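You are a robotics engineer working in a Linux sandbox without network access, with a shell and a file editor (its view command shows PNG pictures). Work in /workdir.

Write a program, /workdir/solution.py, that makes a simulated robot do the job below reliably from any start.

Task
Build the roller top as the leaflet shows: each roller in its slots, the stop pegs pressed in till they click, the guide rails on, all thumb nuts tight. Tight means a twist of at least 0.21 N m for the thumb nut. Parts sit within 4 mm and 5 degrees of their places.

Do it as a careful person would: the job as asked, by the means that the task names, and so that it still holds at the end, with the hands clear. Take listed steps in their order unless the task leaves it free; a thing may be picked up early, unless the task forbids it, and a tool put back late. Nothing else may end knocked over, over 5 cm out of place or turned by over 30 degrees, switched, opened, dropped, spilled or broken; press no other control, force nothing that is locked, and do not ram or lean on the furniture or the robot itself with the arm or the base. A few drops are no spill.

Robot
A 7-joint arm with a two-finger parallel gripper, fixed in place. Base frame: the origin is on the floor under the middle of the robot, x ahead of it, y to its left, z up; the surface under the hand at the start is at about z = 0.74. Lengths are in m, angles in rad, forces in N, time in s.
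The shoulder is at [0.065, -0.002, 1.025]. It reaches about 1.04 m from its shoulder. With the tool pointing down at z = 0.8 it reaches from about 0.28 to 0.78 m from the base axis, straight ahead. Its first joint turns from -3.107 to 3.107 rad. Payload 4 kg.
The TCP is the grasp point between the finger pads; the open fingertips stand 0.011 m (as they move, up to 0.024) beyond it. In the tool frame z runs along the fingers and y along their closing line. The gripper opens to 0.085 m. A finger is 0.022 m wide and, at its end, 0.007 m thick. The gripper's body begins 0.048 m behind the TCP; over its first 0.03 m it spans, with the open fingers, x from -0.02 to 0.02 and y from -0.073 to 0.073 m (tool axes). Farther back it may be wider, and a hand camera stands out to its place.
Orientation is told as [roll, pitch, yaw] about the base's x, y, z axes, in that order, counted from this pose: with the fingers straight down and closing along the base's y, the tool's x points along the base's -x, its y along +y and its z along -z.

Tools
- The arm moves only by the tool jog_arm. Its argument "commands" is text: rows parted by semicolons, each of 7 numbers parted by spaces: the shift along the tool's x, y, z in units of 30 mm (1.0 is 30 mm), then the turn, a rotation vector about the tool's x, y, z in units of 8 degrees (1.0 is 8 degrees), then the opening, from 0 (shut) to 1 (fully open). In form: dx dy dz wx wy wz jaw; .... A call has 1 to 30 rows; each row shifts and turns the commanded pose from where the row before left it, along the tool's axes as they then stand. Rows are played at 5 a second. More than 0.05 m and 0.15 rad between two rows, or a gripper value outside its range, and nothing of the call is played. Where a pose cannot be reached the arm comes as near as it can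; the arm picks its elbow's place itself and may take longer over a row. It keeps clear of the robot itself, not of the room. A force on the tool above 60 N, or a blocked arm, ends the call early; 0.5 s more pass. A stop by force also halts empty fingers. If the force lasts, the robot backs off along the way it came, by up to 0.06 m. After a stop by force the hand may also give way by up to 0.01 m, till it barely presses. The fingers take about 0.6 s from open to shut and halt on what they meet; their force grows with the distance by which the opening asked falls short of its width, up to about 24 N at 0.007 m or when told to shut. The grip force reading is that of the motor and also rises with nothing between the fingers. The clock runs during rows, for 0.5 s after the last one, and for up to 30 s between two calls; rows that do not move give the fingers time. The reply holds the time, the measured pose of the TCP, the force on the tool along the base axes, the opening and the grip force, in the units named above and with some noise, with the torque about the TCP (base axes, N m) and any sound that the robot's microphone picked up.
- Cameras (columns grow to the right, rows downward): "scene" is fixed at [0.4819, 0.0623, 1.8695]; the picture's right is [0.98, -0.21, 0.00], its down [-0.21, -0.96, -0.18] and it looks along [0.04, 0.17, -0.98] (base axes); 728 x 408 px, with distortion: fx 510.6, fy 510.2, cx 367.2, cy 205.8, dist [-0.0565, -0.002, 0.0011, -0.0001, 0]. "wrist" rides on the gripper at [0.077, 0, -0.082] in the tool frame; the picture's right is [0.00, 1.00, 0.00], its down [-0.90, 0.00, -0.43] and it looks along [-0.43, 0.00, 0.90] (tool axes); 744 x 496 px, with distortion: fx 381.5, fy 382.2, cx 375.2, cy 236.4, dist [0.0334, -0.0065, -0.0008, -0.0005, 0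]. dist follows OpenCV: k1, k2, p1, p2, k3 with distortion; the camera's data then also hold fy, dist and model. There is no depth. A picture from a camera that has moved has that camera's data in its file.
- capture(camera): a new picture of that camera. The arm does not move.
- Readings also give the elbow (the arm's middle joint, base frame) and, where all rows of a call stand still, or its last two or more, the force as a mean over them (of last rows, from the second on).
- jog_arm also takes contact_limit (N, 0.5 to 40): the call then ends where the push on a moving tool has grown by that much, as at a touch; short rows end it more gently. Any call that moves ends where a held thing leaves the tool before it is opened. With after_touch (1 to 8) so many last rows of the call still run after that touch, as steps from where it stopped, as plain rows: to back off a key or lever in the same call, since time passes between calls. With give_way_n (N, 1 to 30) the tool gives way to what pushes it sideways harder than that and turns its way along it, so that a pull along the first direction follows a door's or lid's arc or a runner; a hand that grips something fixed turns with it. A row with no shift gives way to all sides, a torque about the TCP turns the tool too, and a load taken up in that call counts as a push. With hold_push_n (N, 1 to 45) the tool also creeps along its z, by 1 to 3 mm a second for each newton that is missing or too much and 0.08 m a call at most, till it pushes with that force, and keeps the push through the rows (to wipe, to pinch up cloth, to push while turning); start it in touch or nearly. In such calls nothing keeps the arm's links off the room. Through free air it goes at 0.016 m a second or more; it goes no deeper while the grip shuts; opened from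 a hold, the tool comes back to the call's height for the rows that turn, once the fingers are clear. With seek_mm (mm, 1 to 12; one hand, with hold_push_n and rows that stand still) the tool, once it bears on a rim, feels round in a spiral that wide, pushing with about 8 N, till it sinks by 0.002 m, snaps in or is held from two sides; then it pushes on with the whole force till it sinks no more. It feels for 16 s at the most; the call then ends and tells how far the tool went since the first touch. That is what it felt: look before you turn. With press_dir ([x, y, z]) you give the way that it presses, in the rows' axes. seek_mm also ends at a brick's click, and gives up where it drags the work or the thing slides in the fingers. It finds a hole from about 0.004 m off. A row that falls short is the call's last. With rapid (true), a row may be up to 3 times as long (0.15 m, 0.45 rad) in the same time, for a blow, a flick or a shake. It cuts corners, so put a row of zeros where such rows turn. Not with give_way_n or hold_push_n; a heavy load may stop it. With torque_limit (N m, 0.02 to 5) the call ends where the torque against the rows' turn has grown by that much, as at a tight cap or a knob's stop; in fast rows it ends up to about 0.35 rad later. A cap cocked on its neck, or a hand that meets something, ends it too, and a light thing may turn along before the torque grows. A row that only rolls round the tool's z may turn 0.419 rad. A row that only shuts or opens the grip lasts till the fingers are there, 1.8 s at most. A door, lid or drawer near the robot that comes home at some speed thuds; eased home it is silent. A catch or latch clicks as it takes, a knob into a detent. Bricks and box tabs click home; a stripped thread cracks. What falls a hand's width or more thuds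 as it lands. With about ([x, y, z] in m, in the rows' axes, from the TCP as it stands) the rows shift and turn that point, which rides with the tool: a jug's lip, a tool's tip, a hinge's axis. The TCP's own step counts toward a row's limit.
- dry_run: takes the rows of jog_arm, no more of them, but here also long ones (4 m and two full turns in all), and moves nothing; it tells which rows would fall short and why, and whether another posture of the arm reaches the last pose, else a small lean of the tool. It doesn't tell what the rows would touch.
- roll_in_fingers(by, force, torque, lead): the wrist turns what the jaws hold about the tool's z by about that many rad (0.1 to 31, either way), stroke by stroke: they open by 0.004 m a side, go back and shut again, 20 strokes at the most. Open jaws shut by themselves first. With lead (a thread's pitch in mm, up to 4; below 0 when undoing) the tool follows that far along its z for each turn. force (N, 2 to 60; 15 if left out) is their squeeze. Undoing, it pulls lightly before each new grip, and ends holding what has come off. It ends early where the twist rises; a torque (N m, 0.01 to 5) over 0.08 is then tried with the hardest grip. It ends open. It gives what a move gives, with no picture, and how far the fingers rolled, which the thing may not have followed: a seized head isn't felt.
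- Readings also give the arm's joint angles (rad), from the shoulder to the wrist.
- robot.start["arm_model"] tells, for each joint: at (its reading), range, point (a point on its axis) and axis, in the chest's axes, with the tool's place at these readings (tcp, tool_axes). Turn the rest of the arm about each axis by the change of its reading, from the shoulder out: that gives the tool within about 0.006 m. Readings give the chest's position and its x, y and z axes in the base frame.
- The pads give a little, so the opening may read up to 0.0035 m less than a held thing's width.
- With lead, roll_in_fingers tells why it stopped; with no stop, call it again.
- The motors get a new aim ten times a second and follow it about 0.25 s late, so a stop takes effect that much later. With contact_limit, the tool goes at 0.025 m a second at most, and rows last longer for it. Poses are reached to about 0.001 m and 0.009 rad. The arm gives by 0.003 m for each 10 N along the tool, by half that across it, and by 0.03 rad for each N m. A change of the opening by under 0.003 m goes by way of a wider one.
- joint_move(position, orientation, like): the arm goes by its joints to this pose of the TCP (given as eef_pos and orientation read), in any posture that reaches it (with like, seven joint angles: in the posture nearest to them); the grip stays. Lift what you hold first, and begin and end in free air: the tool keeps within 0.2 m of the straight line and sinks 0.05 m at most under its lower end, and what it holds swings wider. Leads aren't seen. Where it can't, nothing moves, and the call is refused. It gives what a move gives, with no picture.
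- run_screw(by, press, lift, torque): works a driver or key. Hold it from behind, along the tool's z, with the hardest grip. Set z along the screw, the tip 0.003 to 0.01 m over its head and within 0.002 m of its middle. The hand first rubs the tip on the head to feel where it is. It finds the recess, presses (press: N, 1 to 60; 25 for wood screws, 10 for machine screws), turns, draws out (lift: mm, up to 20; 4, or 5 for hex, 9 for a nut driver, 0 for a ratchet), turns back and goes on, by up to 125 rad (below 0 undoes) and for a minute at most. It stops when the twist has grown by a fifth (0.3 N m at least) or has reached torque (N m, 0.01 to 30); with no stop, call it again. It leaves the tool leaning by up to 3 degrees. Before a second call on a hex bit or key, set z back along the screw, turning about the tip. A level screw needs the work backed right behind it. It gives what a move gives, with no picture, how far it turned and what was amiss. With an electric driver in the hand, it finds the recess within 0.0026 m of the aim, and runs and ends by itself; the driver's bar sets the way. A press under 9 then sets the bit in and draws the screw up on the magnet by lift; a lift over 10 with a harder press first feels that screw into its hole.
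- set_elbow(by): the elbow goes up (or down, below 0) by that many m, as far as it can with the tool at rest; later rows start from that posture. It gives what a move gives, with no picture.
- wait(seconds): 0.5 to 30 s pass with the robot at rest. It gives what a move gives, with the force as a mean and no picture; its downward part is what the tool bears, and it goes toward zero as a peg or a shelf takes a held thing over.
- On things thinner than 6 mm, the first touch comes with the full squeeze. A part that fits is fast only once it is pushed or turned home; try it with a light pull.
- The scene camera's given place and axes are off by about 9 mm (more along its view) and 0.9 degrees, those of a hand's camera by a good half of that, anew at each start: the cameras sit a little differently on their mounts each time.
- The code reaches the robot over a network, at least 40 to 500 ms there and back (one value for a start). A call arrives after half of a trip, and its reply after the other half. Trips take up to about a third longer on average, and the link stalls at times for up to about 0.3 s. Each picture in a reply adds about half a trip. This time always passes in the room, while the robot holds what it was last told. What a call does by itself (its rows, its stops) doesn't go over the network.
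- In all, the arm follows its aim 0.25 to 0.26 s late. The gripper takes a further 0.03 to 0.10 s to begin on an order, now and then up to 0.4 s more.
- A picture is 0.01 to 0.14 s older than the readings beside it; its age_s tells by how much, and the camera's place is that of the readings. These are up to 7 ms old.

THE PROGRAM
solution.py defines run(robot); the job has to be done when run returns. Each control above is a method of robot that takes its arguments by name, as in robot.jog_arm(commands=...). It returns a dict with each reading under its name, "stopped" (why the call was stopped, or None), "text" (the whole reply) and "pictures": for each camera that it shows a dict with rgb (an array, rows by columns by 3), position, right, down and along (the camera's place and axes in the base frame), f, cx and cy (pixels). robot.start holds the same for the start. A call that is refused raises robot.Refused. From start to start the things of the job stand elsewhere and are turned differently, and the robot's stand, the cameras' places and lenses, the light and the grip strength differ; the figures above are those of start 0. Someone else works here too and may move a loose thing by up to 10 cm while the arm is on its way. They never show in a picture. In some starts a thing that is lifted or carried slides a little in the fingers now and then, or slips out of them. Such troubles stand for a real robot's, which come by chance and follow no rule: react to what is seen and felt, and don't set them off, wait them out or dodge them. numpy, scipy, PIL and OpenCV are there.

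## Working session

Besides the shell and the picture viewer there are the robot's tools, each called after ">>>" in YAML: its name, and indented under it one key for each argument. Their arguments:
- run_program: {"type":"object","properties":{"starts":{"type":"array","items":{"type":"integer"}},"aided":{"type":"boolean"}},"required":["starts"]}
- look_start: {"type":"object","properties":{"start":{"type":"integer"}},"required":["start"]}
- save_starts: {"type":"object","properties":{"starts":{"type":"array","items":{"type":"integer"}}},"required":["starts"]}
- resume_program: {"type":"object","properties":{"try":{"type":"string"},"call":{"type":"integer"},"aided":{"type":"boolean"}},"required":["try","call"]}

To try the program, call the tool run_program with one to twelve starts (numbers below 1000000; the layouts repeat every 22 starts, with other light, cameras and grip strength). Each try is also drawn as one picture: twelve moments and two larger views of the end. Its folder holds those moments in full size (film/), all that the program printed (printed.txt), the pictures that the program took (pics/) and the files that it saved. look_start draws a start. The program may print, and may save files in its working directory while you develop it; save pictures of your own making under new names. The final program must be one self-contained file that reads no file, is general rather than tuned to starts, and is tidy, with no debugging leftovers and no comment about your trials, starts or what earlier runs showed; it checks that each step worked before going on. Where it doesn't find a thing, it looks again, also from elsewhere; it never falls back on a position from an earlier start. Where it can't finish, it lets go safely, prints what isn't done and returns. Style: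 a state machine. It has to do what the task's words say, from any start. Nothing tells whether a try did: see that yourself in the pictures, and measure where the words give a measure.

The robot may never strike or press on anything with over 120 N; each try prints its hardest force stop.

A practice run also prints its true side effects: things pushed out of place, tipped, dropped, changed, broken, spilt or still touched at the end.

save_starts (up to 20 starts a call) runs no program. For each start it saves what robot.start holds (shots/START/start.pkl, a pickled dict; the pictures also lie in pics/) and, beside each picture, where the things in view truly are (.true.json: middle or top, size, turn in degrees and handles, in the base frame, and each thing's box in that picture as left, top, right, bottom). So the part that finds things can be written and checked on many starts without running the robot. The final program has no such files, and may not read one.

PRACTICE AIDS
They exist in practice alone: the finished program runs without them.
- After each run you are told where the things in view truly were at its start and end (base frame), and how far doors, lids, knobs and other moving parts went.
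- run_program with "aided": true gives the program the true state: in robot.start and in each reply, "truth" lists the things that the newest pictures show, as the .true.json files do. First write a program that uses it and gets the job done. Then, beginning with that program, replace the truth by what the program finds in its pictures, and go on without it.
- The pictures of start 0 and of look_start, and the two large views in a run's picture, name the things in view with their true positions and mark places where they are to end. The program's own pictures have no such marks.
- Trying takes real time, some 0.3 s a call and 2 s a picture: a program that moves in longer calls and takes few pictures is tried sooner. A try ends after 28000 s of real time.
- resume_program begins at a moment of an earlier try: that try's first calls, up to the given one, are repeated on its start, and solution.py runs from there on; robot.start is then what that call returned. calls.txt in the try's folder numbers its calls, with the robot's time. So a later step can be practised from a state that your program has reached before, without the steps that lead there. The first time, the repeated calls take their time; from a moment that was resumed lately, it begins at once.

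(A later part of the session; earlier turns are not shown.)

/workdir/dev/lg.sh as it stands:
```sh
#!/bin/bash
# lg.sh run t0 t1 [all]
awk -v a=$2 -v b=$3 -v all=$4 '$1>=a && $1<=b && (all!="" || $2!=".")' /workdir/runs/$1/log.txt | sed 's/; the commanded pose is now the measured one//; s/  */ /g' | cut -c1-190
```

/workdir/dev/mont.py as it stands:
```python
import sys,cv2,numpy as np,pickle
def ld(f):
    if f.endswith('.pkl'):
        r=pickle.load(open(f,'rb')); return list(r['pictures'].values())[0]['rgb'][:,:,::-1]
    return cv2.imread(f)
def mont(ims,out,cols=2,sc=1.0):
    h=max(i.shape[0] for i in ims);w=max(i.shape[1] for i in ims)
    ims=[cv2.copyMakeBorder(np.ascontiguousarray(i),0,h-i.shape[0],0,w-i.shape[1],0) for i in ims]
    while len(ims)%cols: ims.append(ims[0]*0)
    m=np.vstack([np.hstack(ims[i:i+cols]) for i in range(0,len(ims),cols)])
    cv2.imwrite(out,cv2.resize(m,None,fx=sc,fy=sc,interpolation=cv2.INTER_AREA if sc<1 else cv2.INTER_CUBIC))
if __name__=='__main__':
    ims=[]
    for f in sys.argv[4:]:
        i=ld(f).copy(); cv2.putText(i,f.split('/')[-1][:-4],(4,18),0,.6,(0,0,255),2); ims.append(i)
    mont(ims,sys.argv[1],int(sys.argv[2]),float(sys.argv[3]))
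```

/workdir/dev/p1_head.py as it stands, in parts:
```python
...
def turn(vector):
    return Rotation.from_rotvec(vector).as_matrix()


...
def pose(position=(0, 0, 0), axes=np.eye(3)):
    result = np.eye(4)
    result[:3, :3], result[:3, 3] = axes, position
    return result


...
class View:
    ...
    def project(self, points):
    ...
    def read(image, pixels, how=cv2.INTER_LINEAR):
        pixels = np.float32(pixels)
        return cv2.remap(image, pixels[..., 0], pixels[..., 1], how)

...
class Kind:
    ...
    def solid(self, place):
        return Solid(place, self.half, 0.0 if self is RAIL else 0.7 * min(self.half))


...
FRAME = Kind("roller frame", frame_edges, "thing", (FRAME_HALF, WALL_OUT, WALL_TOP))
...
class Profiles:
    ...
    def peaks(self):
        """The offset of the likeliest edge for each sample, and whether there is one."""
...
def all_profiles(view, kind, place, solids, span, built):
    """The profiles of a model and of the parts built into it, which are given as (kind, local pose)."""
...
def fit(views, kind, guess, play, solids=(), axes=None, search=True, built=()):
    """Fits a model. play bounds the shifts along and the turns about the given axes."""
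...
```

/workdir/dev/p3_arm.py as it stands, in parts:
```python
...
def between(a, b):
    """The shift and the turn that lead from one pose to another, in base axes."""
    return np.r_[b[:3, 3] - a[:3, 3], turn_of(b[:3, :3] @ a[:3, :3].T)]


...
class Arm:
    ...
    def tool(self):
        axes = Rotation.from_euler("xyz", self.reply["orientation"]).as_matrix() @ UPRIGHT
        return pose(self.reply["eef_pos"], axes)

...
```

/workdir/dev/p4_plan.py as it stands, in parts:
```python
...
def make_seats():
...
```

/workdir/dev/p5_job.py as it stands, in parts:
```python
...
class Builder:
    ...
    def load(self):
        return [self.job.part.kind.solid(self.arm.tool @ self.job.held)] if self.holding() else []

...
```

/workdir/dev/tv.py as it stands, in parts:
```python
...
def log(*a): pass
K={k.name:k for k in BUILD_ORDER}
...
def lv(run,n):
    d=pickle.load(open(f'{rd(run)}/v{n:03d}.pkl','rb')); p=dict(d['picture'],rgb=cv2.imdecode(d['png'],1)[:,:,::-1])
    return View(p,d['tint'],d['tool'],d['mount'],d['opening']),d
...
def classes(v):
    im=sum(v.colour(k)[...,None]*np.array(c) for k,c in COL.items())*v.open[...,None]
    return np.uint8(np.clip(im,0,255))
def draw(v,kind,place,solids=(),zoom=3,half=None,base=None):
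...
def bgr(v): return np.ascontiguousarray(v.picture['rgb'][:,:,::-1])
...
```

```bash
cd /workdir && cat > dev/t9.py <<'E'
exec(open('/workdir/dev/tv.py').read().split("if __name__")[0])
ims=[]
for n in (1,2):
    v,d=lv('015_start133',n); print(d['tint'])
    F=pose((.461,-.448,.74),turn(Z*np.radians(-132.47)))
    r=fit([v],FRAME,F,(0.02, 0.02, 0.006, 0, 0, 0.08)); print(r.support,r.found,between(F,r.place)*1e3)
    r=fit([v],FRAME,F,(0.012, 0.012, 0.008, .01, .01, 0.02)); print(r.support,r.found,between(F,r.place)*1e3)
    ims+=[draw(v,FRAME,r.place,zoom=1),classes(v)]
mont(ims,'/workdir/dev/v/a.png',2,1)
E
python3 dev/t9.py; dev/lg.sh 015_start133 264 800 | grep -vE "picture|cand (stop|guide|thumb)|frame\?" | head -70; grep -c . runs/015_start122/log.txt; python3 - <<'E'
import re
for s in range(122,134):
    L=open(f'/workdir/runs/015_start{s}/log.txt').read()
    print(s,re.findall(r'[\d.]+ elbow.*|[\d.]+ +-> .*',L)[:6])
E
```

```text
[239. 228. 199.]
0.7568807339449541 330 [  7.15   0.1  -17.45   0.     0.    -4.13]
0.7408256880733946 323 [  7.06   0.03 -17.86   4.15  -2.33  -3.9 ]
[240. 228. 200.]
0.4182242990654206 179 [ -1.3   -4.99 -18.71   0.    -0.    -2.97]
0.397196261682243 170 [ -1.05  -4.72 -19.82   2.52  -1.22  -2.31]
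 264.0 == FIND_FRAME None
 277.3 == CALIBRATE None
 284.1 cal 0.86 172
 289.1 cal 0.746 188
 295.0 cal 0.8161 182
 295.0 elbow (0.0876 -0.362 1.24) (-1.47 1.04 -0.866 1.13 0.576 1.17 1.10)
 295.0 -> (0.1587 -0.3131 1.29) (-1.25 0.906 -0.298 1.15 0.04 1.08 1.42)
 301.8 cal 0.8263 138
 301.8 calibrated 0.8213 [2.16 0.8781 -18.08 -5.50 1.43 -7.74] [0.4609 -0.4477 0.7396] -2.31
 301.8 == SURVEY None
 318.8 frame 0.7977 635 [0.8671 0.5134 -0 0 0 1.61]
 318.8 cand brake roller 0.9453 0.9239 170 [0.2116 -0.6447 0.7588]
 318.8 cand brake roller 0.872 0.9091 170 [0.648 -0.2772 0.7595]
 318.8 cand plain roller 0.7072 0.871 162 [0.6885 -0.233 0.761]
 318.8 cand plain roller 0.5337 0.5645 105 [0.1779 -0.6946 0.7587]
 318.8 cand plain roller 0.4946 0.538 99 [0.729 -0.1889 0.7616]
 318.8 cand plain roller 0.4828 0.3261 30 [0.5669 0.0017 0.7602]
 318.8 cand plain roller 0.4758 0.6935 129 [0.2451 -0.595 0.7598]
 318.8 cand plain roller 0.4481 0.2627 31 [0.6279 -0.552 0.7592]
 318.8 cand plain roller 0.4191 0.375 27 [0.3212 -0.2531 0.7591]
 318.8 cand plain roller 0.4109 0.2717 25 [0.6207 0.0559 0.7602]
 318.8 cand plain roller 0.3442 0.07609 7 [0.6731 0.1085 0.7599]
 318.8 cand plain roller 0.3426 0.1087 10 [0.8267 0.018 0.7595]
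 318.8 cand plain roller 0.3382 0 0 [0.6068 0.2589 0.76]
 318.8 cand plain roller 0.3185 0.1789 22 [0.764 -0.0685 0.7558]
 318.8 found (2 1 2 2 2) (2 5 2 2 4) 0
 334.7 cand plain roller 0.7948 0.2232 25 [0.2237 -0.3279 0.7633]
 334.7 cand plain roller 0.7072 0.871 162 [0.6885 -0.233 0.761]
 334.7 cand plain roller 0.5311 0.1319 19 [0.277 -0.2961 0.758]
 334.7 cand plain roller 0.5062 0.541 132 [0.1781 -0.6945 0.7591]
 334.7 cand plain roller 0.4993 0.252 31 [0.1678 -0.3846 0.7617]
 334.7 cand plain roller 0.4964 0.6734 167 [0.2451 -0.5949 0.7604]
 334.7 cand plain roller 0.4946 0.538 99 [0.729 -0.1889 0.7616]
 334.7 cand plain roller 0.4828 0.3261 30 [0.5669 0.0017 0.7602]
 334.7 cand plain roller 0.4481 0.2627 31 [0.6279 -0.552 0.7592]
 334.7 cand plain roller 0.427 0.1634 25 [0.5366 -0.2242 0.7601]
 334.7 cand plain roller 0.4123 0.09639 16 [0.3678 -0.2863 0.756]
 334.7 cand plain roller 0.4109 0.2717 25 [0.6207 0.0559 0.7602]
 334.7 cand plain roller 0.4003 0.2258 35 [0.465 -0.2691 0.7567]
 334.7 found (2 1 2 2 1) (2 5 2 2 4) 0
 345.7 cand plain roller 0.7072 0.871 162 [0.6885 -0.233 0.761]
 345.7 cand plain roller 0.5077 0.5433 138 [0.178 -0.6945 0.7591]
 345.7 cand plain roller 0.4946 0.538 99 [0.729 -0.1889 0.7616]
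 345.7 cand plain roller 0.4857 0.711 214 [0.245 -0.595 0.7606]
 345.7 cand plain roller 0.4809 0.3039 31 [0.5045 0.1756 0.762]
 345.7 cand plain roller 0.4481 0.2627 31 [0.6279 -0.552 0.7592]
 345.7 cand plain roller 0.4233 0.1302 25 [0.2266 -0.3259 0.7611]
 345.7 cand plain roller 0.3875 0.3182 42 [0.4906 0.0607 0.7583]
 345.7 cand plain roller 0.3847 0.1885 46 [0.3319 -0.2374 0.7551]
 345.7 cand plain roller 0.3846 0.1514 38 [0.5294 -0.2258 0.7587]
 345.7 cand plain roller 0.3843 0.07725 18 [0.2799 -0.29 0.7581]
 345.7 cand plain roller 0.3551 0.1538 38 [0.4651 -0.2694 0.7563]
 345.7 cand plain roller 0.3543 0.09322 11 [0.4522 0.0454 0.7558]
 345.7 found (2 1 2 2 0) (2 5 2 2 4) 0
 356.6 cand plain roller 0.711 0.8698 187 [0.6886 -0.2332 0.761]
 356.6 cand plain roller 0.5077 0.5433 138 [0.178 -0.6945 0.7591]
 356.6 cand plain roller 0.5018 0.5245 107 [0.7293 -0.1891 0.7616]
 356.6 cand plain roller 0.4727 0.6487 229 [0.245 -0.5951 0.7611]
 356.6 cand plain roller 0.4481 0.2627 31 [0.6279 -0.552 0.7592]
 356.6 cand plain roller 0.3796 0.1186 30 [0.4382 -0.1336 0.7595]
 356.6 cand plain roller 0.3479 0.1531 30 [0.5053 0.1771 0.7617]
 356.6 cand plain roller 0.3426 0.1087 10 [0.8267 0.018 0.7595]
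 356.6 cand plain roller 0.331 0.1101 38 [0.5294 -0.2258 0.7587]
 356.6 cand plain roller 0.3168 0.03356 5 [0.5956 0.2629 0.7605]
 356.6 cand plain roller 0.3134 0.1789 22 [0.764 -0.0685 0.7558]
 356.6 cand plain roller 0.3131 0 0 [0.8888 -0.3621 0.76]
 356.6 cand plain roller 0.3071 0.1126 34 [0.3691 -0.2025 0.7581]
 356.6 cand plain roller 0.2958 0.1748 43 [0.671 -0.1362 0.7616]
 356.6 found (2 1 2 2 0) (2 5 2 2 4) 0
 369.4 cand plain roller 0.6511 0.7407 200 [0.6886 -0.2331 0.7608]
472
122 ['0.0 elbow (0.243 -0.2087 1.34) (2.26 -0.73 1.52 1.69 0.731 1.51 2.34)', '0.0    -> (0.1708 -0.0558 1.43) (2.56 -0.305 2.36 1.68 0.225 1.25 2.90)', '12.2 elbow (0.3046 -0.0152 1.37) (3.03 -0.63 1.61 1.31 0.709 1.41 -0.199)', '12.2    -> (0.2634 -0.005 1.39) (3.06 -0.517 1.83 1.31 0.518 1.32 -0.065)', '16.7 elbow (0.2912 -0.0148 1.38) (3.04 -0.595 1.59 1.25 0.688 1.47 -0.218)', '16.7    -> (0.262 -0.0039 1.40) (3.06 -0.511 1.75 1.25 0.555 1.41 -0.134)']
123 ['351.2 elbow (0.1935 0.2941 1.29) (1.16 0.866 0.679 1.58 -0.286 0.798 -1.24)', '351.2    -> (0.2423 0.2433 1.32) (0.946 0.796 0.291 1.56 0.129 0.778 -1.58)']
124 ['11.7 elbow (0.2288 0.2429 1.32) (0.986 0.77 0.724 1.59 -0.421 0.85 -0.759)', '11.7    -> (0.2679 0.1631 1.35) (0.679 0.684 0.195 1.58 0.072 0.798 -1.16)', '23.7 elbow (0.3721 -0.0265 1.31) (-0.066 0.846 -0.675 1.45 0.363 0.965 1.19)', '23.7    -> (0.3432 0.0423 1.33) (0.157 0.752 -0.25 1.46 -0.03 0.925 1.49)', '29.4 elbow (0.3291 0.0136 1.35) (0.08 0.698 -0.524 1.88 -0.318 0.538 1.60)', '29.4    -> (0.2928 0.0743 1.37) (0.34 0.63 -0.133 1.89 -0.721 0.654 1.96)']
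125 ['651.5 elbow (0.2855 0.2511 1.28) (0.859 0.937 -0.627 1.40 0.602 1.00 -1.36)', '651.5    -> (0.2289 0.2704 1.30) (1.03 0.86 -0.283 1.40 0.279 0.918 -1.13)', '785.3 elbow (0.4358 0.009 1.22) (0.042 1.12 -1.03 1.05 0.894 1.39 -1.07)', '785.3    -> (0.3876 0.0841 1.28) (0.271 0.934 -0.337 1.06 0.288 1.19 -0.759)', '959.5 elbow (0.385 0.1013 1.27) (0.328 0.965 -1.01 1.45 0.841 1.20 -1.21)', '959.5    -> (0.2961 0.1642 1.33) (0.628 0.756 -0.36 1.46 0.291 0.977 -0.815)']
126 ['11.6 elbow (0.3197 0.2374 1.25) (0.754 0.988 0.778 1.14 -0.51 1.12 -0.822)', '11.6    -> (0.3531 0.1484 1.29) (0.49 0.897 0.164 1.13 0.061 1.04 -1.17)', '27.0 elbow (0.3964 -0.0398 1.27) (-0.098 0.944 -0.768 1.49 0.182 0.724 1.17)', '27.0    -> (0.353 0.0695 1.32) (0.255 0.796 -0.103 1.50 -0.583 0.81 1.74)', '295.2 elbow (0.2998 0.248 1.26) (0.822 0.958 0.766 1.42 -0.459 0.581 -0.469)', '295.2    -> (0.3345 0.1656 1.30) (0.559 0.86 0.25 1.41 0.316 0.559 -1.05)']
127 ['0.0 elbow (0.1877 -0.1043 1.41) (-0.609 0.417 -1.28 1.61 0.403 1.42 2.43)', '0.0    -> (0.1429 -0.0244 1.43) (-0.19 0.213 -0.579 1.62 0.119 1.34 2.74)', '28.1 elbow (0.3809 -0.0142 1.29) (-0.023 0.885 -0.684 1.55 0.054 0.696 1.25)', '28.1    -> (0.3354 0.0859 1.33) (0.332 0.764 -0.054 1.56 -0.637 0.81 1.79)', '141.2 elbow (0.4345 -0.0414 1.21) (-0.086 1.13 -1.08 2.21 -0.698 -0.864 1.34)', '141.2    -> (0.3248 0.1156 1.33) (0.44 0.757 -0.236 2.22 0.037 -0.562 0.229)']
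128 ['30.2 elbow (0.3793 -0.0387 1.29) (-0.103 0.881 -0.712 1.58 0.077 0.672 1.25)', '30.2    -> (0.3444 0.0542 1.33) (0.208 0.757 -0.161 1.60 -0.564 0.757 1.76)', '350.8 elbow (0.2525 0.2135 1.33) (0.859 0.75 0.632 1.77 -0.586 0.81 -0.721)', '350.8    -> (0.2746 0.1724 1.35) (0.698 0.702 0.375 1.77 -0.358 0.737 -0.92)', '570.3 elbow (0.4118 0.1328 1.21) (0.384 1.12 -0.918 0.922 0.812 1.40 -0.979)', '570.3    -> (0.334 0.2122 1.26) (0.674 0.967 -0.045 0.942 0.037 1.24 -0.609)']
129 ['486.4 elbow (0.1874 0.314 1.27) (1.21 0.937 -0.586 1.36 0.557 1.00 0.976)', '486.4    -> (0.093 0.3129 1.30) (1.49 0.85 -0.042 1.38 0.04 0.909 1.34)', '649.4 elbow (0.2138 0.262 1.32) (1.06 0.805 -0.665 1.74 0.644 0.831 -1.76)', '649.4    -> (0.1388 0.2642 1.34) (1.30 0.709 -0.267 1.75 0.26 0.721 -1.44)', '820.6 elbow (0.3853 -0.1161 1.27) (-0.311 0.969 -1.18 1.99 1.10 1.03 0.159)', '820.6    -> (0.294 0.0398 1.37) (0.188 0.604 -0.3 2.00 0.314 0.579 0.873)']
130 ['11.4 elbow (0.2625 0.2793 1.27) (0.967 0.942 0.822 1.28 -0.543 1.05 -0.749)', '11.4    -> (0.2963 0.2084 1.30) (0.744 0.843 0.34 1.27 -0.091 0.965 -1.05)', '26.6 elbow (0.3855 0.0354 1.29) (0.126 0.901 -0.646 1.49 0.016 0.723 1.29)', '26.6    -> (0.3501 0.0933 1.31) (0.328 0.813 -0.265 1.50 -0.428 0.77 1.63)', '560.1 elbow (0.3191 0.2688 1.21) (0.827 1.12 -1.21 1.64 1.11 1.22 0.579)', '560.1    -> (0.1353 0.2766 1.34) (1.33 0.737 -0.18 1.66 0.175 0.761 1.29)']
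131 ['12.3 elbow (0.3046 0.2717 1.24) (0.86 1.03 0.82 1.07 -0.552 1.17 -0.815)', '12.3    -> (0.3314 0.2104 1.27) (0.665 0.937 0.319 1.05 -0.082 1.09 -1.08)', '27.9 elbow (0.3871 0.0203 1.29) (0.08 0.906 -0.632 1.46 0.003 0.738 1.30)', '27.9    -> (0.358 0.0798 1.31) (0.278 0.824 -0.257 1.47 -0.426 0.787 1.62)', '597.3 elbow (0.2664 0.2708 1.27) (0.942 0.951 -0.899 1.61 0.845 1.01 -1.59)', '597.3    -> (0.1561 0.2754 1.33) (1.25 0.766 -0.316 1.63 0.3 0.798 -1.17)']
132 ['26.0 elbow (0.4064 -0.0138 1.27) (-0.016 0.97 -0.75 1.40 0.175 0.775 1.18)', '26.0    -> (0.3714 0.0548 1.30) (0.187 0.86 -0.33 1.41 -0.33 0.798 1.54)', '142.8 elbow (0.4127 -0.0322 1.25) (-0.073 1.00 -0.873 2.06 -0.574 -0.496 1.28)', '142.8    -> (0.3493 0.0741 1.32) (0.271 0.796 -0.326 2.07 0.253 -0.401 0.222)', '170.5 elbow (0.4157 0.0154 1.25) (0.063 1.01 -0.583 1.20 0.469 0.803 0.276)', '170.5    -> (0.3849 0.0944 1.28) (0.288 0.932 -0.091 1.21 -0.12 0.759 0.653)']
133 ['295.0 elbow (0.0876 -0.362 1.24) (-1.47 1.04 -0.866 1.13 0.576 1.17 1.10)', '295.0    -> (0.1587 -0.3131 1.29) (-1.25 0.906 -0.298 1.15 0.04 1.08 1.42)']
```

View /workdir/dev/v/a.png

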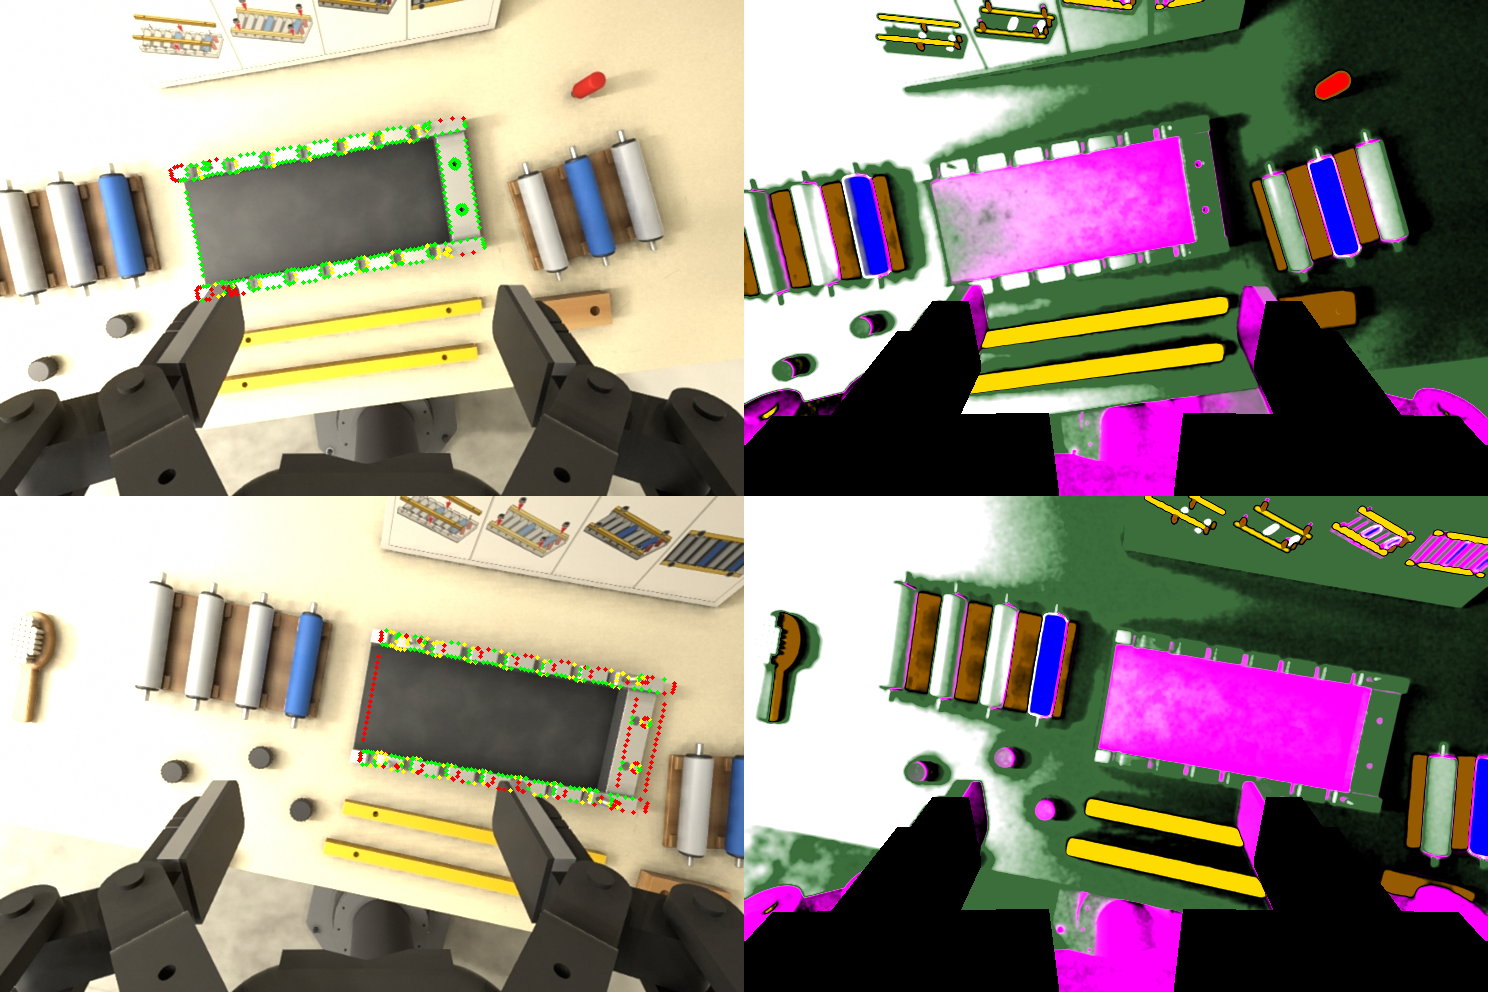

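```bash
cd /workdir && cat > dev/t9.py <<'E'
exec(open('/workdir/dev/tv.py').read().split("if __name__")[0])
v,d=lv('015_start133',1); im=v.rgb
for x in range(20,744,50): print(x, im[135,x].round(), np.log(im[135,x,2]/im[135,x,0]).round(2),'|', im[105,x].round(), np.log(im[105,x,2]/im[105,x,0]).round(2))
print('roller',[ (im[230,x].round(),np.log(im[230,x,2]/im[230,x,0]).round(2)) for x in (528,536,544)],[ (im[230,x].round(),np.log(im[230,x,2]/im[230,x,0]).round(2)) for x in (58,66,74)])
print('finger',im[420,600],im[480,380],'floor',im[230,300],'wall',im[200,462])
import re
for s in range(122,134):
    try: v,d=lv(f'015_start{s}',1)
    except: continue
    L=open(f'/workdir/runs/015_start{s}/log.txt').read()
    print(s,d['tint'],(v.rgb.max(2)>250).mean().round(2),re.findall('calibrated.*',L))
for s in list(range(46))+[60,67,82,89,104,111]:
    st=pickle.load(open(f'/workdir/shots/{s}/start.pkl','rb')); im=st['pictures']['wrist']['rgb']
    print(s,(im.max(2)>250).mean().round(2),int(np.percentile(im.max(2),75)),end='; ')
E
python3 dev/t9.py
```

```text
20 [255. 255. 255.] -0.0 | [255. 255. 255.] -0.0
70 [255. 255. 255.] -0.0 | [255. 254. 255.] -0.0
120 [255. 255. 254.] -0.0 | [255. 255. 255.] 0.0
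170 [255. 255. 255.] 0.0 | [255. 255. 255.] 0.0
220 [254. 255. 248.] -0.03 | [255. 255. 255.] 0.0
270 [255. 254. 221.] -0.14 | [255. 254. 243.] -0.05
320 [254. 235. 190.] -0.29 | [255. 255. 225.] -0.13
370 [221. 212. 187.] -0.17 | [255. 254. 213.] -0.18
420 [249. 247. 240.] -0.04 | [255. 243. 195.] -0.27
470 [144. 130.  99.] -0.38 | [255. 247. 199.] -0.25
520 [255. 253. 202.] -0.23 | [255. 248. 197.] -0.26
570 [251. 231. 184.] -0.31 | [236. 214. 173.] -0.31
620 [248. 247. 241.] -0.03 | [254. 233. 186.] -0.31
670 [252. 230. 183.] -0.32 | [252. 232. 184.] -0.31
720 [248. 227. 180.] -0.32 | [249. 229. 180.] -0.32
roller [(array([152., 113.,  70.], dtype=float32), np.float32(-0.77)), (array([231., 225., 211.], dtype=float32), np.float32(-0.09)), (array([234., 230., 218.], dtype=float32), np.float32(-0.07))] [(array([255., 255., 254.], dtype=float32), np.float32(-0.0)), (array([255., 255., 252.], dtype=float32), np.float32(-0.01)), (array([183., 182., 178.], dtype=float32), np.float32(-0.03))]
finger [54.21 51.09 43.21] [60.32 55.39 46.65] floor [115.11 112.28 103.82] wall [228.02 219.12 196.02]
123 [170.  150.  119.5] 0.0 ['calibrated 0.8468 [1.34 0.849 -1.48 4.15 -6.57 -1.52] [0.5718 0.4011 0.7397] -0.754']
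124 [202. 166. 124.] 0.02 ['calibrated 0.7101 [-4.03 -3.24 3.51 -4.92 23.37 2.69] [0.4822 0.3023 0.7401] -0.7344']
125 [213. 197. 162.] 0.04 ['calibrated 0.8517 [4.44 3.42 -5.85 6.25 -1.42 7.47] [0.5619 0.3846 0.7393] -0.598']
126 [231. 212. 175.] 0.05 ['calibrated 0.8695 [-0.0527 -4.01 -1.62 -11.11 -0.2373 -3.15] [0.6112 0.2727 0.7392] -0.9002']
127 [146. 164. 161.] 0.01 ['calibrated 0.8599 [-7.62 -1.93 5.51 3.55 -5.10 -3.77] [0.5835 0.3024 0.7398] -0.7492']
128 [178. 171. 143.] 0.0 ['calibrated 0.866 [-5.23 -3.80 0.9088 -2.15 -7.55 -2.72] [0.5915 0.268 0.7396] -0.7832']
129 [207. 192. 158.] 0.15 ['calibrated 0.8147 [-5.62 4.22 -2.77 1.65 8.24 6.59] [0.5017 0.3996 0.7401] 2.30']
130 [175. 173. 154.] 0.0 ['calibrated 0.7913 [3.54 0.3562 -11.30 3.69 2.17 -5.11] [0.5477 0.3515 0.7392] -0.8784']
131 [175. 162. 130.] 0.0 ['calibrated 0.8531 [-4.13 -3.37 -2.74 -3.93 0.9187 -2.76] [0.5852 0.3362 0.7389] -0.7588']
132 [213. 201. 171.] 0.01 ['calibrated 0.8304 [7.56 3.35 -3.17 0.8018 2.20 -8.46] [0.6367 0.3197 0.7388] -0.6632']
133 [239. 228. 199.] 0.41 ['calibrated 0.8213 [2.16 0.8781 -18.08 -5.50 1.43 -7.74] [0.4609 -0.4477 0.7396] -2.31']
0 0.01 188; 1 0.06 206; 2 0.0 183; 3 0.2 241; 4 0.0 161; 5 0.0 227; 6 0.0 178; 7 0.0 167; 8 0.24 250; 9 0.0 201; 10 0.0 191; 11 0.0 197; 12 0.0 200; 13 0.0 160; 14 0.0 168; 15 0.0 190; 16 0.02 209; 17 0.0 162; 18 0.0 184; 19 0.0 198; 20 0.0 186; 21 0.0 181; 22 0.0 185; 23 0.0 202; 24 0.0 188; 25 0.0 205; 26 0.0 184; 27 0.0 184; 28 0.0 188; 29 0.0 166; 30 0.0 185; 31 0.0 178; 32 0.18 243; 33 0.0 146; 34 0.0 166; 35 0.0 170; 36 0.0 168; 37 0.08 229; 38 0.0 182; 39 0.0 193; 40 0.0 200; 41 0.0 231; 42 0.09 224; 43 0.0 194; 44 0.0 181; 45 0.03 234; 60 0.04 232; 67 0.0 209; 82 0.0 189; 89 0.03 209; 104 0.0 211; 111 0.0 203; 
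```

```bash
cd /workdir && grep -n "guide rail" runs/015_start123/log.txt | grep -E "job|cand" | cut -c1-220 | head -12; t=$(grep -m1 TROUBLE runs/015_start123/log.txt | awk '{print $1}'); dev/lg.sh 015_start123 $(echo "$t-14"|bc) $t all; echo ---124; t=$(grep -m1 TROUBLE runs/015_start124/log.txt | awk '{print $1}'); dev/lg.sh 015_start124 $(echo "$t-30"|bc) $(echo "$t+75"|bc) | grep -v "frame?"
```

```text
36:  41.4 cand guide rail 0.9737 0.8311 379 [0.4938 0.3122 0.7471]
37:  41.4 cand guide rail 0.9732 0.9239 182 [0.4636 0.2617 0.7472]
313: 302.1 job guide rail the right wall 0.9347 [0.683 0.4731 0.7679 1.67 -0 -0] 0.034 [0.7354 0.5724 0.8027 1.65 -0 -0]
343: 336.3 job guide rail the left wall 8.27 [0.5821 0.5394 0.77 -1.33 0.3 -0] 0.034 [0.6487 0.7255 0.8049 -1.40 0.3 -0]
366: 368.1 cand guide rail 0.9776 0.8288 363 [0.4938 0.3119 0.7488]
373: 368.1 job guide rail the left wall 7.14 [0.6363 0.5329 0.7717 -1.38 0.3 -0] 0.034 [0.69 0.7218 0.8049 -1.45 0.3 0]
393: 402.6 cand guide rail 0.9839 0.8178 368 [0.4941 0.3121 0.7469]
411: 421.9 cand guide rail 0.9838 0.8258 365 [0.4939 0.3124 0.7471]
429: 442.3 cand guide rail 0.9866 0.8498 379 [0.494 0.312 0.7477]
447: 462.0 cand guide rail 0.9779 0.8282 376 [0.4936 0.3122 0.7482]
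454: 462.0 job guide rail the left wall 7.63 [0.637 0.5329 0.7711 -1.38 0.3 -0] 0.034 [0.6905 0.7217 0.8049 -1.45 0.3 -0]
474: 496.0 cand guide rail 0.9831 0.836 372 [0.4941 0.3124 0.7474]
 349.9 TROUBLE the fingers met something on their way to the guide rail
 349.9 == RECOVER (guide rail the left wall)
 351.2 == SURVEY None
 351.2 elbow (0.1935 0.2941 1.29) (1.16 0.866 0.679 1.58 -0.286 0.798 -1.24)
 351.2 -> (0.2423 0.2433 1.32) (0.946 0.796 0.291 1.56 0.129 0.778 -1.58)
 359.2 picture 47
 363.6 picture 48
 368.1 picture 49
 368.1 frame 0.8356 2089 [0.2931 0.6083 -0 -0 0 -1.32]
 368.1 cand guide rail 0.9776 0.8288 363 [0.4938 0.3119 0.7488]
 368.1 cand thumb nut 0.9942 0.7887 56 [0.2232 0.4494 0.7485]
 368.1 cand thumb nut 0.9383 0.8873 63 [0.2742 0.7553 0.7485]
 368.1 cand thumb nut 0.8271 0.8264 119 [0.1232 0.561 0.7472]
 368.1 cand thumb nut 0.7666 0.7955 35 [0.3184 0.8033 0.7487]
 368.1 found (0 0 0 1 4) (0 0 0 1 4) 1
 368.1 == CHOOSE None
 368.1 job guide rail the left wall 7.14 [0.6363 0.5329 0.7717 -1.38 0.3 -0] 0.034 [0.69 0.7218 0.8049 -1.45 0.3 0]
 368.1 == PICK (guide rail the left wall)
 381.1 picture 50
 381.1 part 1.00 124 [-0.0423 -0.4097 -1.36 0 -0 -1.88] (true-est [0.2 0.5 0.6] -43.00 0)
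 383.3 picture 51
 383.3 part 1.00 82 [0.232 0.2527 0.0804 -0 -0 2.06] (true-est [-0 0.3 0.5] -43.00 0)
 386.0 TROUBLE the fingers met something on their way to the guide rail
 386.0 == RECOVER (guide rail the left wall)
 387.3 == SURVEY None
 393.8 picture 52
 398.2 picture 53
 402.6 picture 54
 402.6 frame 0.8173 2027 [0.3323 0.1937 -0 0 0 -2.01]
 402.6 cand guide rail 0.9839 0.8178 368 [0.4941 0.3121 0.7469]
 402.6 cand thumb nut 0.9957 0.7887 56 [0.2238 0.4495 0.7485]
 402.6 cand thumb nut 0.9448 0.8873 63 [0.2745 0.7553 0.7486]
 402.6 cand thumb nut 0.8412 0.9161 131 [0.1241 0.5614 0.7481]
 402.6 cand thumb nut 0.7416 0.6957 32 [0.3179 0.8011 0.7485]
 402.6 found (0 0 0 1 4) (0 0 0 1 4) 1
 402.6 == CHOOSE None
 402.6 TROUBLE no guide rail is found within reach
 402.6 == RECOVER None
 410.9 == SURVEY None
 413.0 picture 55
 417.5 picture 56
 421.9 picture 57
 421.9 frame 0.8624 2162 [-0.2393 0.3579 -0 -0 0 0.2224]
 421.9 cand guide rail 0.9838 0.8258 365 [0.4939 0.3124 0.7471]
 421.9 cand thumb nut 0.9947 0.7887 56 [0.2235 0.45 0.7485]
 421.9 cand thumb nut 0.9266 0.8481 67 [0.2744 0.7559 0.7485]
 421.9 cand thumb nut 0.8334 0.9028 130 [0.1237 0.5617 0.7478]
 421.9 cand thumb nut 0.7444 0.8049 33 [0.3185 0.804 0.7487]
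 421.9 found (0 0 0 1 4) (0 0 0 1 4) 1
 421.9 == CHOOSE None
 421.9 TROUBLE no guide rail is found within reach
 421.9 == RECOVER None
 431.2 == SURVEY None
 433.3 picture 58
 437.8 picture 59
 442.3 picture 60
 442.3 frame 0.8703 2160 [0.0427 -0.2102 -0 -0 -0 1.09]
 442.3 cand guide rail 0.9866 0.8498 379 [0.494 0.312 0.7477]
 442.3 cand thumb nut 0.9917 0.8028 57 [0.223 0.4496 0.7485]
 442.3 cand thumb nut 0.9368 0.8592 61 [0.2739 0.7555 0.7486]
 442.3 cand thumb nut 0.8488 0.8601 123 [0.1232 0.5613 0.7467]
 442.3 cand thumb nut 0.7619 0.7955 35 [0.3181 0.8036 0.7487]
 442.3 found (0 0 0 1 4) (0 0 0 1 4) 1
 442.3 == CHOOSE None
 442.3 TROUBLE no guide rail is found within reach
 442.3 == RECOVER None
 451.0 == SURVEY None
 453.1 picture 61
 457.6 picture 62
 462.0 picture 63
 462.0 frame 0.8336 2074 [-0.4579 -0.0119 -0 -0 -0 -0.2108]
 462.0 cand guide rail 0.9779 0.8282 376 [0.4936 0.3122 0.7482]
 462.0 cand thumb nut 0.9916 0.8028 57 [0.2229 0.4496 0.7485]
 462.0 cand thumb nut 0.9103 0.7722 61 [0.2736 0.7552 0.7487]
 462.0 cand thumb nut 0.835 0.8542 123 [0.1229 0.5611 0.7468]
 462.0 cand thumb nut 0.7289 0.7674 33 [0.3172 0.8019 0.7485]
 462.0 found (0 0 0 1 4) (0 0 0 1 4) 1
 462.0 == CHOOSE None
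 462.0 job guide rail the left wall 7.63 [0.637 0.5329 0.7711 -1.38 0.3 -0] 0.034 [0.6905 0.7217 0.8049 -1.45 0.3 -0]
 462.0 == PICK (guide rail the left wall)
 474.5 picture 64
 474.5 part 1.00 122 [0.348 -0.4786 -0.7356 0 -0 -1.49] (true-est [0 0.3 0.6] -43.00 0)
 476.6 picture 65
 476.6 part 1.00 82 [0.0928 0.1005 -0.3371 -0 -0 0.6382] (true-est [-0 0.2 0.9] -43.00 0)
 479.4 TROUBLE the fingers met something on their way to the guide rail
 479.4 == RECOVER (guide rail the left wall)
 480.7 == SURVEY None
 487.1 picture 66
 491.5 picture 67
 496.0 picture 68
 496.0 frame 0.8416 2093 [0.6305 0.1857 -0 0 0 -0.2079]
 496.0 cand guide rail 0.9831 0.836 372 [0.4941 0.3124 0.7474]
 496.0 cand thumb nut 0.9948 0.7887 56 [0.2237 0.4498 0.7485]
 496.0 cand thumb nut 0.9185 0.8101 64 [0.2745 0.7556 0.7486]
 496.0 cand thumb nut 0.8326 0.8681 125 [0.1239 0.5615 0.748]
 496.0 cand thumb nut 0.7189 0.7674 33 [0.318 0.8023 0.7485]
 496.0 found (0 0 0 1 4) (0 0 0 1 4) 1
 496.0 == CHOOSE None
 496.0 TROUBLE no guide rail is found within reach
 496.0 == RECOVER None
---124bash: bc: command not found
bash: bc: command not found
bash: bc: command not found
```

```bash
cd /workdir && cat > dev/t9.py <<'E'
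import re,collections
for s in range(123,133):
    L=open(f'/workdir/runs/015_start{s}/log.txt').read().splitlines()
    job=None;out=[]
    for i,l in enumerate(L):
        w=l.split()
        if len(w)>2 and w[1]=='==': st=w[2]; job=' '.join(w[3:])
        if len(w)>2 and w[1]=='frame' and float(w[2])<.5 and 'frame' in L[i-1].split()[1:2]:
            pic=[x for x in L[:i] if ' picture ' in x][-1].split()[-1]
            out.append(f'{w[0]} pic{pic} {st} {job} {L[i-1].split()[2]} {w[2]} n={w[3]}')
    print(s,*out,sep='\n   ')
E
python3 dev/t9.py
```

```text
123
124
   236.0 pic32 ALIGN (plain roller slot 3) 0.4859 0.484 n=257
   247.5 pic34 ALIGN (plain roller slot 3) 0.3849 0.4728 n=252
   256.2 pic35 ALIGN (plain roller slot 3) 0.3933 0.4925 n=262
   273.9 pic38 ALIGN (plain roller slot 3) 0.4174 0.4763 n=261
   284.3 pic40 ALIGN (plain roller slot 3) 0.427 0.4874 n=270
   294.8 pic41 ALIGN (plain roller slot 3) 0.4265 0.4846 n=268
   305.2 pic43 ALIGN (plain roller slot 3) 0.4715 0.4203 n=219
   334.3 pic46 ALIGN (plain roller slot 3) 0.4037 0.4747 n=253
   344.6 pic48 ALIGN (plain roller slot 3) 0.411 0.4928 n=273
   352.5 pic49 ALIGN (plain roller slot 3) 0.4057 0.4973 n=278
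125
   397.1 pic44 ALIGN (guide rail the left wall) 0.4651 0.4627 n=192
   413.0 pic46 ALIGN (guide rail the left wall) 0.4845 0.4773 n=200
126
   148.9 pic22 ALIGN (plain roller slot 6) 0.467 0.4721 n=186
   158.8 pic24 ALIGN (plain roller slot 6) 0.4169 0.4015 n=157
   207.5 pic30 ALIGN (plain roller slot 3) 0.3979 0.4989 n=234
   239.8 pic35 ALIGN (plain roller slot 5) 0.4923 0.4877 n=316
   250.2 pic37 ALIGN (plain roller slot 5) 0.3716 0.4889 n=331
   698.6 pic62 ALIGN (thumb nut the front right stud) 0.4839 0.4943 n=306
   880.5 pic67 ALIGN (thumb nut the rear right stud) 0.4568 0.4579 n=223
   895.0 pic69 ALIGN (thumb nut the rear right stud) 0.4012 0.3971 n=189
127
   235.4 pic31 ALIGN (plain roller slot 3) 0.4283 0.432 n=232
   245.8 pic33 ALIGN (plain roller slot 3) 0.469 0.4709 n=243
128
   356.0 pic44 ALIGN (guide rail the left wall) 0.4724 0.4724 n=171
   369.6 pic46 ALIGN (guide rail the left wall) 0.4754 0.4754 n=174
129
   657.6 pic57 ALIGN (thumb nut the rear right stud) 0.4944 0.4944 n=263
   985.9 pic65 ALIGN (thumb nut the rear left stud) 0.4263 0.4163 n=204
   1000.8 pic67 ALIGN (thumb nut the rear left stud) 0.4012 0.3464 n=168
130
131
   208.8 pic29 ALIGN (plain roller slot 3) 0.4273 0.4374 n=199
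   219.0 pic31 ALIGN (plain roller slot 3) 0.4196 0.4196 n=193
   244.3 pic34 ALIGN (plain roller slot 5) 0.4401 0.4401 n=283
   254.6 pic36 ALIGN (plain roller slot 5) 0.4637 0.4685 n=290
   262.9 pic37 ALIGN (plain roller slot 5) 0.4512 0.4481 n=289
   273.5 pic39 ALIGN (plain roller slot 5) 0.4643 0.4596 n=296
   605.2 pic63 ALIGN (thumb nut the front right stud) 0.4555 0.4696 n=286
   618.0 pic65 ALIGN (thumb nut the front right stud) 0.3866 0.414 n=243
132
   190.6 pic25 ALIGN (plain roller slot 1) 0.4777 0.4873 n=153
   201.3 pic27 ALIGN (plain roller slot 1) 0.4387 0.4434 n=137
   249.1 pic33 ALIGN (plain roller slot 3) 0.4683 0.4683 n=295
   260.1 pic35 ALIGN (plain roller slot 3) 0.477 0.482 n=294
   361.4 pic48 ALIGN (guide rail the right wall) 0.4466 0.4679 n=197
   373.7 pic50 ALIGN (guide rail the right wall) 0.4663 0.4831 n=200
   446.2 pic58 ALIGN (thumb nut the front right stud) 0.4913 0.4913 n=283
```

```bash
cd /workdir && dev/lg.sh 015_start124 215 300 | grep -v "frame?"; dev/lg.sh 015_start123 336 350 all
```

```text
 217.0 gap True 0.578
 219.3 == CHOOSE None
 219.3 job plain roller slot 3 1.33 [1.16 0.5662 0.7676 -0.5664 0 -0] 0.046 [0.74 0.5096 0.7757 0.0973 0 -0]
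 219.3 == PICK (plain roller slot 3)
 224.2 picture 30
 224.2 part 0.8901 81 [-2.60 -1.18 2.04 -0 -0 -1.92] (true-est [-0.2 -0.5 2.00] -56.00 90)
 226.3 picture 31
 226.3 part 0.618 55 [-0.6164 -0.2994 0.4486 0 0 -0.4759] (true-est [0.4 -0.2 1.60] -56.00 90)
 232.3 == ALIGN (plain roller slot 3)
 236.0 picture 32
 236.0 held True 0.75 39 [-0.004 -0.274 -0.2217 -0.0024 15.60 -0.8706] (true-est [0.9 0.1 0.6] -42.00 90)
 236.0 held False 0.7736 41 [0.4484 -0.2837 0.3115 0.0844 37.50 -1.17] (true-est [0.6 -0.3 1.20] -42.00 90)
 236.0 frame 0.4859 258 [0.1606 0.0075 -0 0 -0 0.5029]
 236.0 frame 0.484 257 [0.1599 0.0068 -0 0 -0 0.5031]
 236.0 == FIND_FRAME (plain roller slot 3)
 240.7 picture 33
 240.7 == ALIGN (plain roller slot 3)
 247.5 picture 34
 247.5 held True 0.7692 40 [0.1134 0.0364 0.114 -0.0052 5.31 -0.7534] (true-est [0.3 -0.2 0.5] -42.00 89)
 247.5 held False 0.7925 42 [0.3858 0.0025 0.7329 -0.0094 20.97 -0.1247] (true-est [0.1 -0.4 1.10] -42.00 89)
 247.5 frame 0.3849 204 [-2.02 -0.5733 0 0 -0 -1.99]
 247.5 frame 0.4728 252 [-2.65 -1.24 0 0 0 2.41]
 247.5 == PLACE (plain roller slot 3)
 252.7 gap True 12.43
 252.7 TROUBLE the plain roller did not go into slot 3
 252.7 == RECOVER (plain roller slot 3)
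 254.1 == ALIGN (plain roller slot 3)
 256.2 picture 35
 256.2 held True 0.8077 42 [0.0512 -0.056 0.2046 0.0133 7.55 1.25] (true-est [0.7 -0.4 0.9] -42.00 89)
 256.2 held False 0.8302 44 [0.2882 -0.0207 0.6451 0.0055 20.06 0.241] (true-est [0.5 -0.5 1.30] -42.00 89)
 256.2 frame 0.3933 210 [-2.15 -0.691 0 0 -0 -1.93]
 256.2 frame 0.4925 262 [-2.67 -1.24 0 0 0 1.29]
 256.2 == FIND_FRAME (plain roller slot 3)
 260.9 picture 36
 260.9 == ALIGN (plain roller slot 3)
 266.9 picture 37
 266.9 held True 0.8269 43 [0.1134 0.0383 0.076 0.0004 5.66 0.0714] (true-est [0.7 -0.1 1.10] -42.00 88)
 266.9 held False 0.8302 44 [0.2577 0.0595 0.3109 -0.0078 13.03 -0.4643] (true-est [0.6 -0.2 1.30] -42.00 88)
 266.9 frame 0.407 221 [-1.67 -0.7556 0 0 -0 -1.76]
 266.9 frame 0.5 269 [-2.43 -1.59 -0 0 -0 1.93]
 266.9 == PLACE (plain roller slot 3)
 270.6 TROUBLE the hand has met something
 270.6 == RECOVER (plain roller slot 3)
 272.0 == ALIGN (plain roller slot 3)
 273.9 picture 38
 273.9 held True 0.7647 39 [-0.2191 -0.0414 -0.2512 -0.0143 19.13 -0.9066] (true-est [0.2 0.2 0.5] -42.00 90)
 273.9 held False 0.8148 44 [0.2806 -0.0149 0.2433 0.0501 41.33 -1.78] (true-est [-0.1 -0.1 1.00] -42.00 90)
 273.9 frame 0.4174 225 [-1.66 -1.03 0 0 -0 -3.63]
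 273.9 frame 0.4763 261 [-2.22 -1.66 0 0 -0 0.581]
 273.9 == FIND_FRAME (plain roller slot 3)
 278.7 picture 39
 278.7 == ALIGN (plain roller slot 3)
 284.3 picture 40
 284.3 held True 0.8431 43 [0.2651 0.0303 0.0168 0.0067 10.33 0.2171] (true-est [0.4 -0.7 0.3] -42.00 89)
 284.3 held False 0.8148 44 [0.5173 0.0372 0.2987 -0.0084 21.35 -0.0282] (true-est [0.3 -0.9 0.6] -42.00 89)
 284.3 frame 0.427 237 [-2.18 0.0106 0 0 -0 -2.12]
 284.3 frame 0.4874 270 [-2.72 -0.6017 -0 -0 0 1.10]
 284.3 == PLACE (plain roller slot 3)
 291.5 gap True 15.07
 291.5 TROUBLE the plain roller did not go into slot 3
 291.5 == RECOVER (plain roller slot 3)
 292.9 == ALIGN (plain roller slot 3)
 294.8 picture 41
 294.8 held False 0.3409 15 [-0.3612 -0.9552 0.0924 0.0339 4.85 0.8858] (true-est [0.8 -0.3 1.10] -43.00 96)
 294.8 held True 0.7458 44 [0.0258 0.1319 -1.30 0.0327 108.74 -5.94] (true-est [-0.4 0.1 -0.3] -43.00 96)
 294.8 frame 0.4265 235 [-2.03 -0.3393 -0 0 -0 -1.69]
 294.8 frame 0.4846 268 [-2.60 -0.9229 -0 0 -0 1.02]
 294.8 == FIND_FRAME (plain roller slot 3)
 299.6 picture 42
 299.6 == ALIGN (plain roller slot 3)
 336.3 . [0.4815 0.3854 0.8332] e [-0.3 -0.9 -3.30 -7.00 -3.00 1.80] F [0.7 0.2 -0.3] T [-0.01 0.04 0.01] o 0.0299 0 
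 336.3 == CHOOSE None
 336.3 job guide rail the left wall 8.27 [0.5821 0.5394 0.77 -1.33 0.3 -0] 0.034 [0.6487 0.7255 0.8049 -1.40 0.3 -0]
 336.3 == PICK (guide rail the left wall)
 343.9 . [0.4933 0.3131 0.8459] e [0 0.5 -0.5 -3.40 -3.70 3.90] F [0.4 -0.4 -0.1] T [0.02 -0.03 0] o 0.0339 0.1 
 343.9 picture 45
 343.9 part 1.00 118 [0.2716 -0.5209 0.1293 -0 -0 1.69] (true-est [-0.1 0.4 0.8] -43.00 0)
 346.0 . [0.5031 0.3026 0.799] e [-0.9 0.1 -1.70 3.50 -0.5 1.10] F [-0 -0.1 -0.5] T [0.01 -0.01 0] o 0.0339 0.1 
 346.0 picture 46
 346.0 part 1.00 82 [-0.092 -0.099 -0.2973 0 -0 -1.38] (true-est [0 0.5 1.10] -43.00 0)
 347.6 . [0.5042 0.3028 0.8006] e [0.4 0.4 0.2 3.50 -0.5 2.50] F [-0.4 1.00 -0.1] T [0.01 0.01 -0.05] o 0.0339 0 
 349.9 . {'contact_limit': 6} [0.5107 0.297 0.7741] e [-0.1 1.00 4.30 4.00 -1.70 2.50] F [-0.1 -0.6 0.3] T [0.03 -0.03 0.04] o 0.0339 0 stopped in row 7: the force on the tool changed by as 
 349.9 TROUBLE the fingers met something on their way to the guide rail
 349.9 == RECOVER (guide rail the left wall)
```

```bash
cd /workdir && cat > dev/t9.py <<'E'
exec(open('/workdir/dev/tv.py').read().split("if __name__")[0])
def drawall(run,n,zoom=1):
    v,d=lv(run,n); im=cv2.resize(bgr(v),None,fx=zoom,fy=zoom,interpolation=cv2.INTER_CUBIC)
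    built=[(s.kind,s.local) for s,f in zip(make_seats(),d['filled']) if f]
    load=[K[d['kind']].solid(v.tool@d['held'])] if d['kind'] else []
    for p in all_profiles(v,FRAME,d['frame'],load,2.5,built):
        o,ok=p.peaks()
        for q,a,b in zip(v.project(p.points),o,ok):
            cv2.circle(im,tuple(np.int32((q+.5)*zoom)),2,(0,255,0) if b and abs(a)<1.1 else (0,255,255) if b else (0,0,255),-1)
    return im
mont([drawall('015_start124',32),drawall('015_start126',24),drawall('015_start127',31),drawall('015_start129',67)],'/workdir/dev/v/a.png',2,1)
E
python3 dev/t9.py
```

```text
(no output)
```

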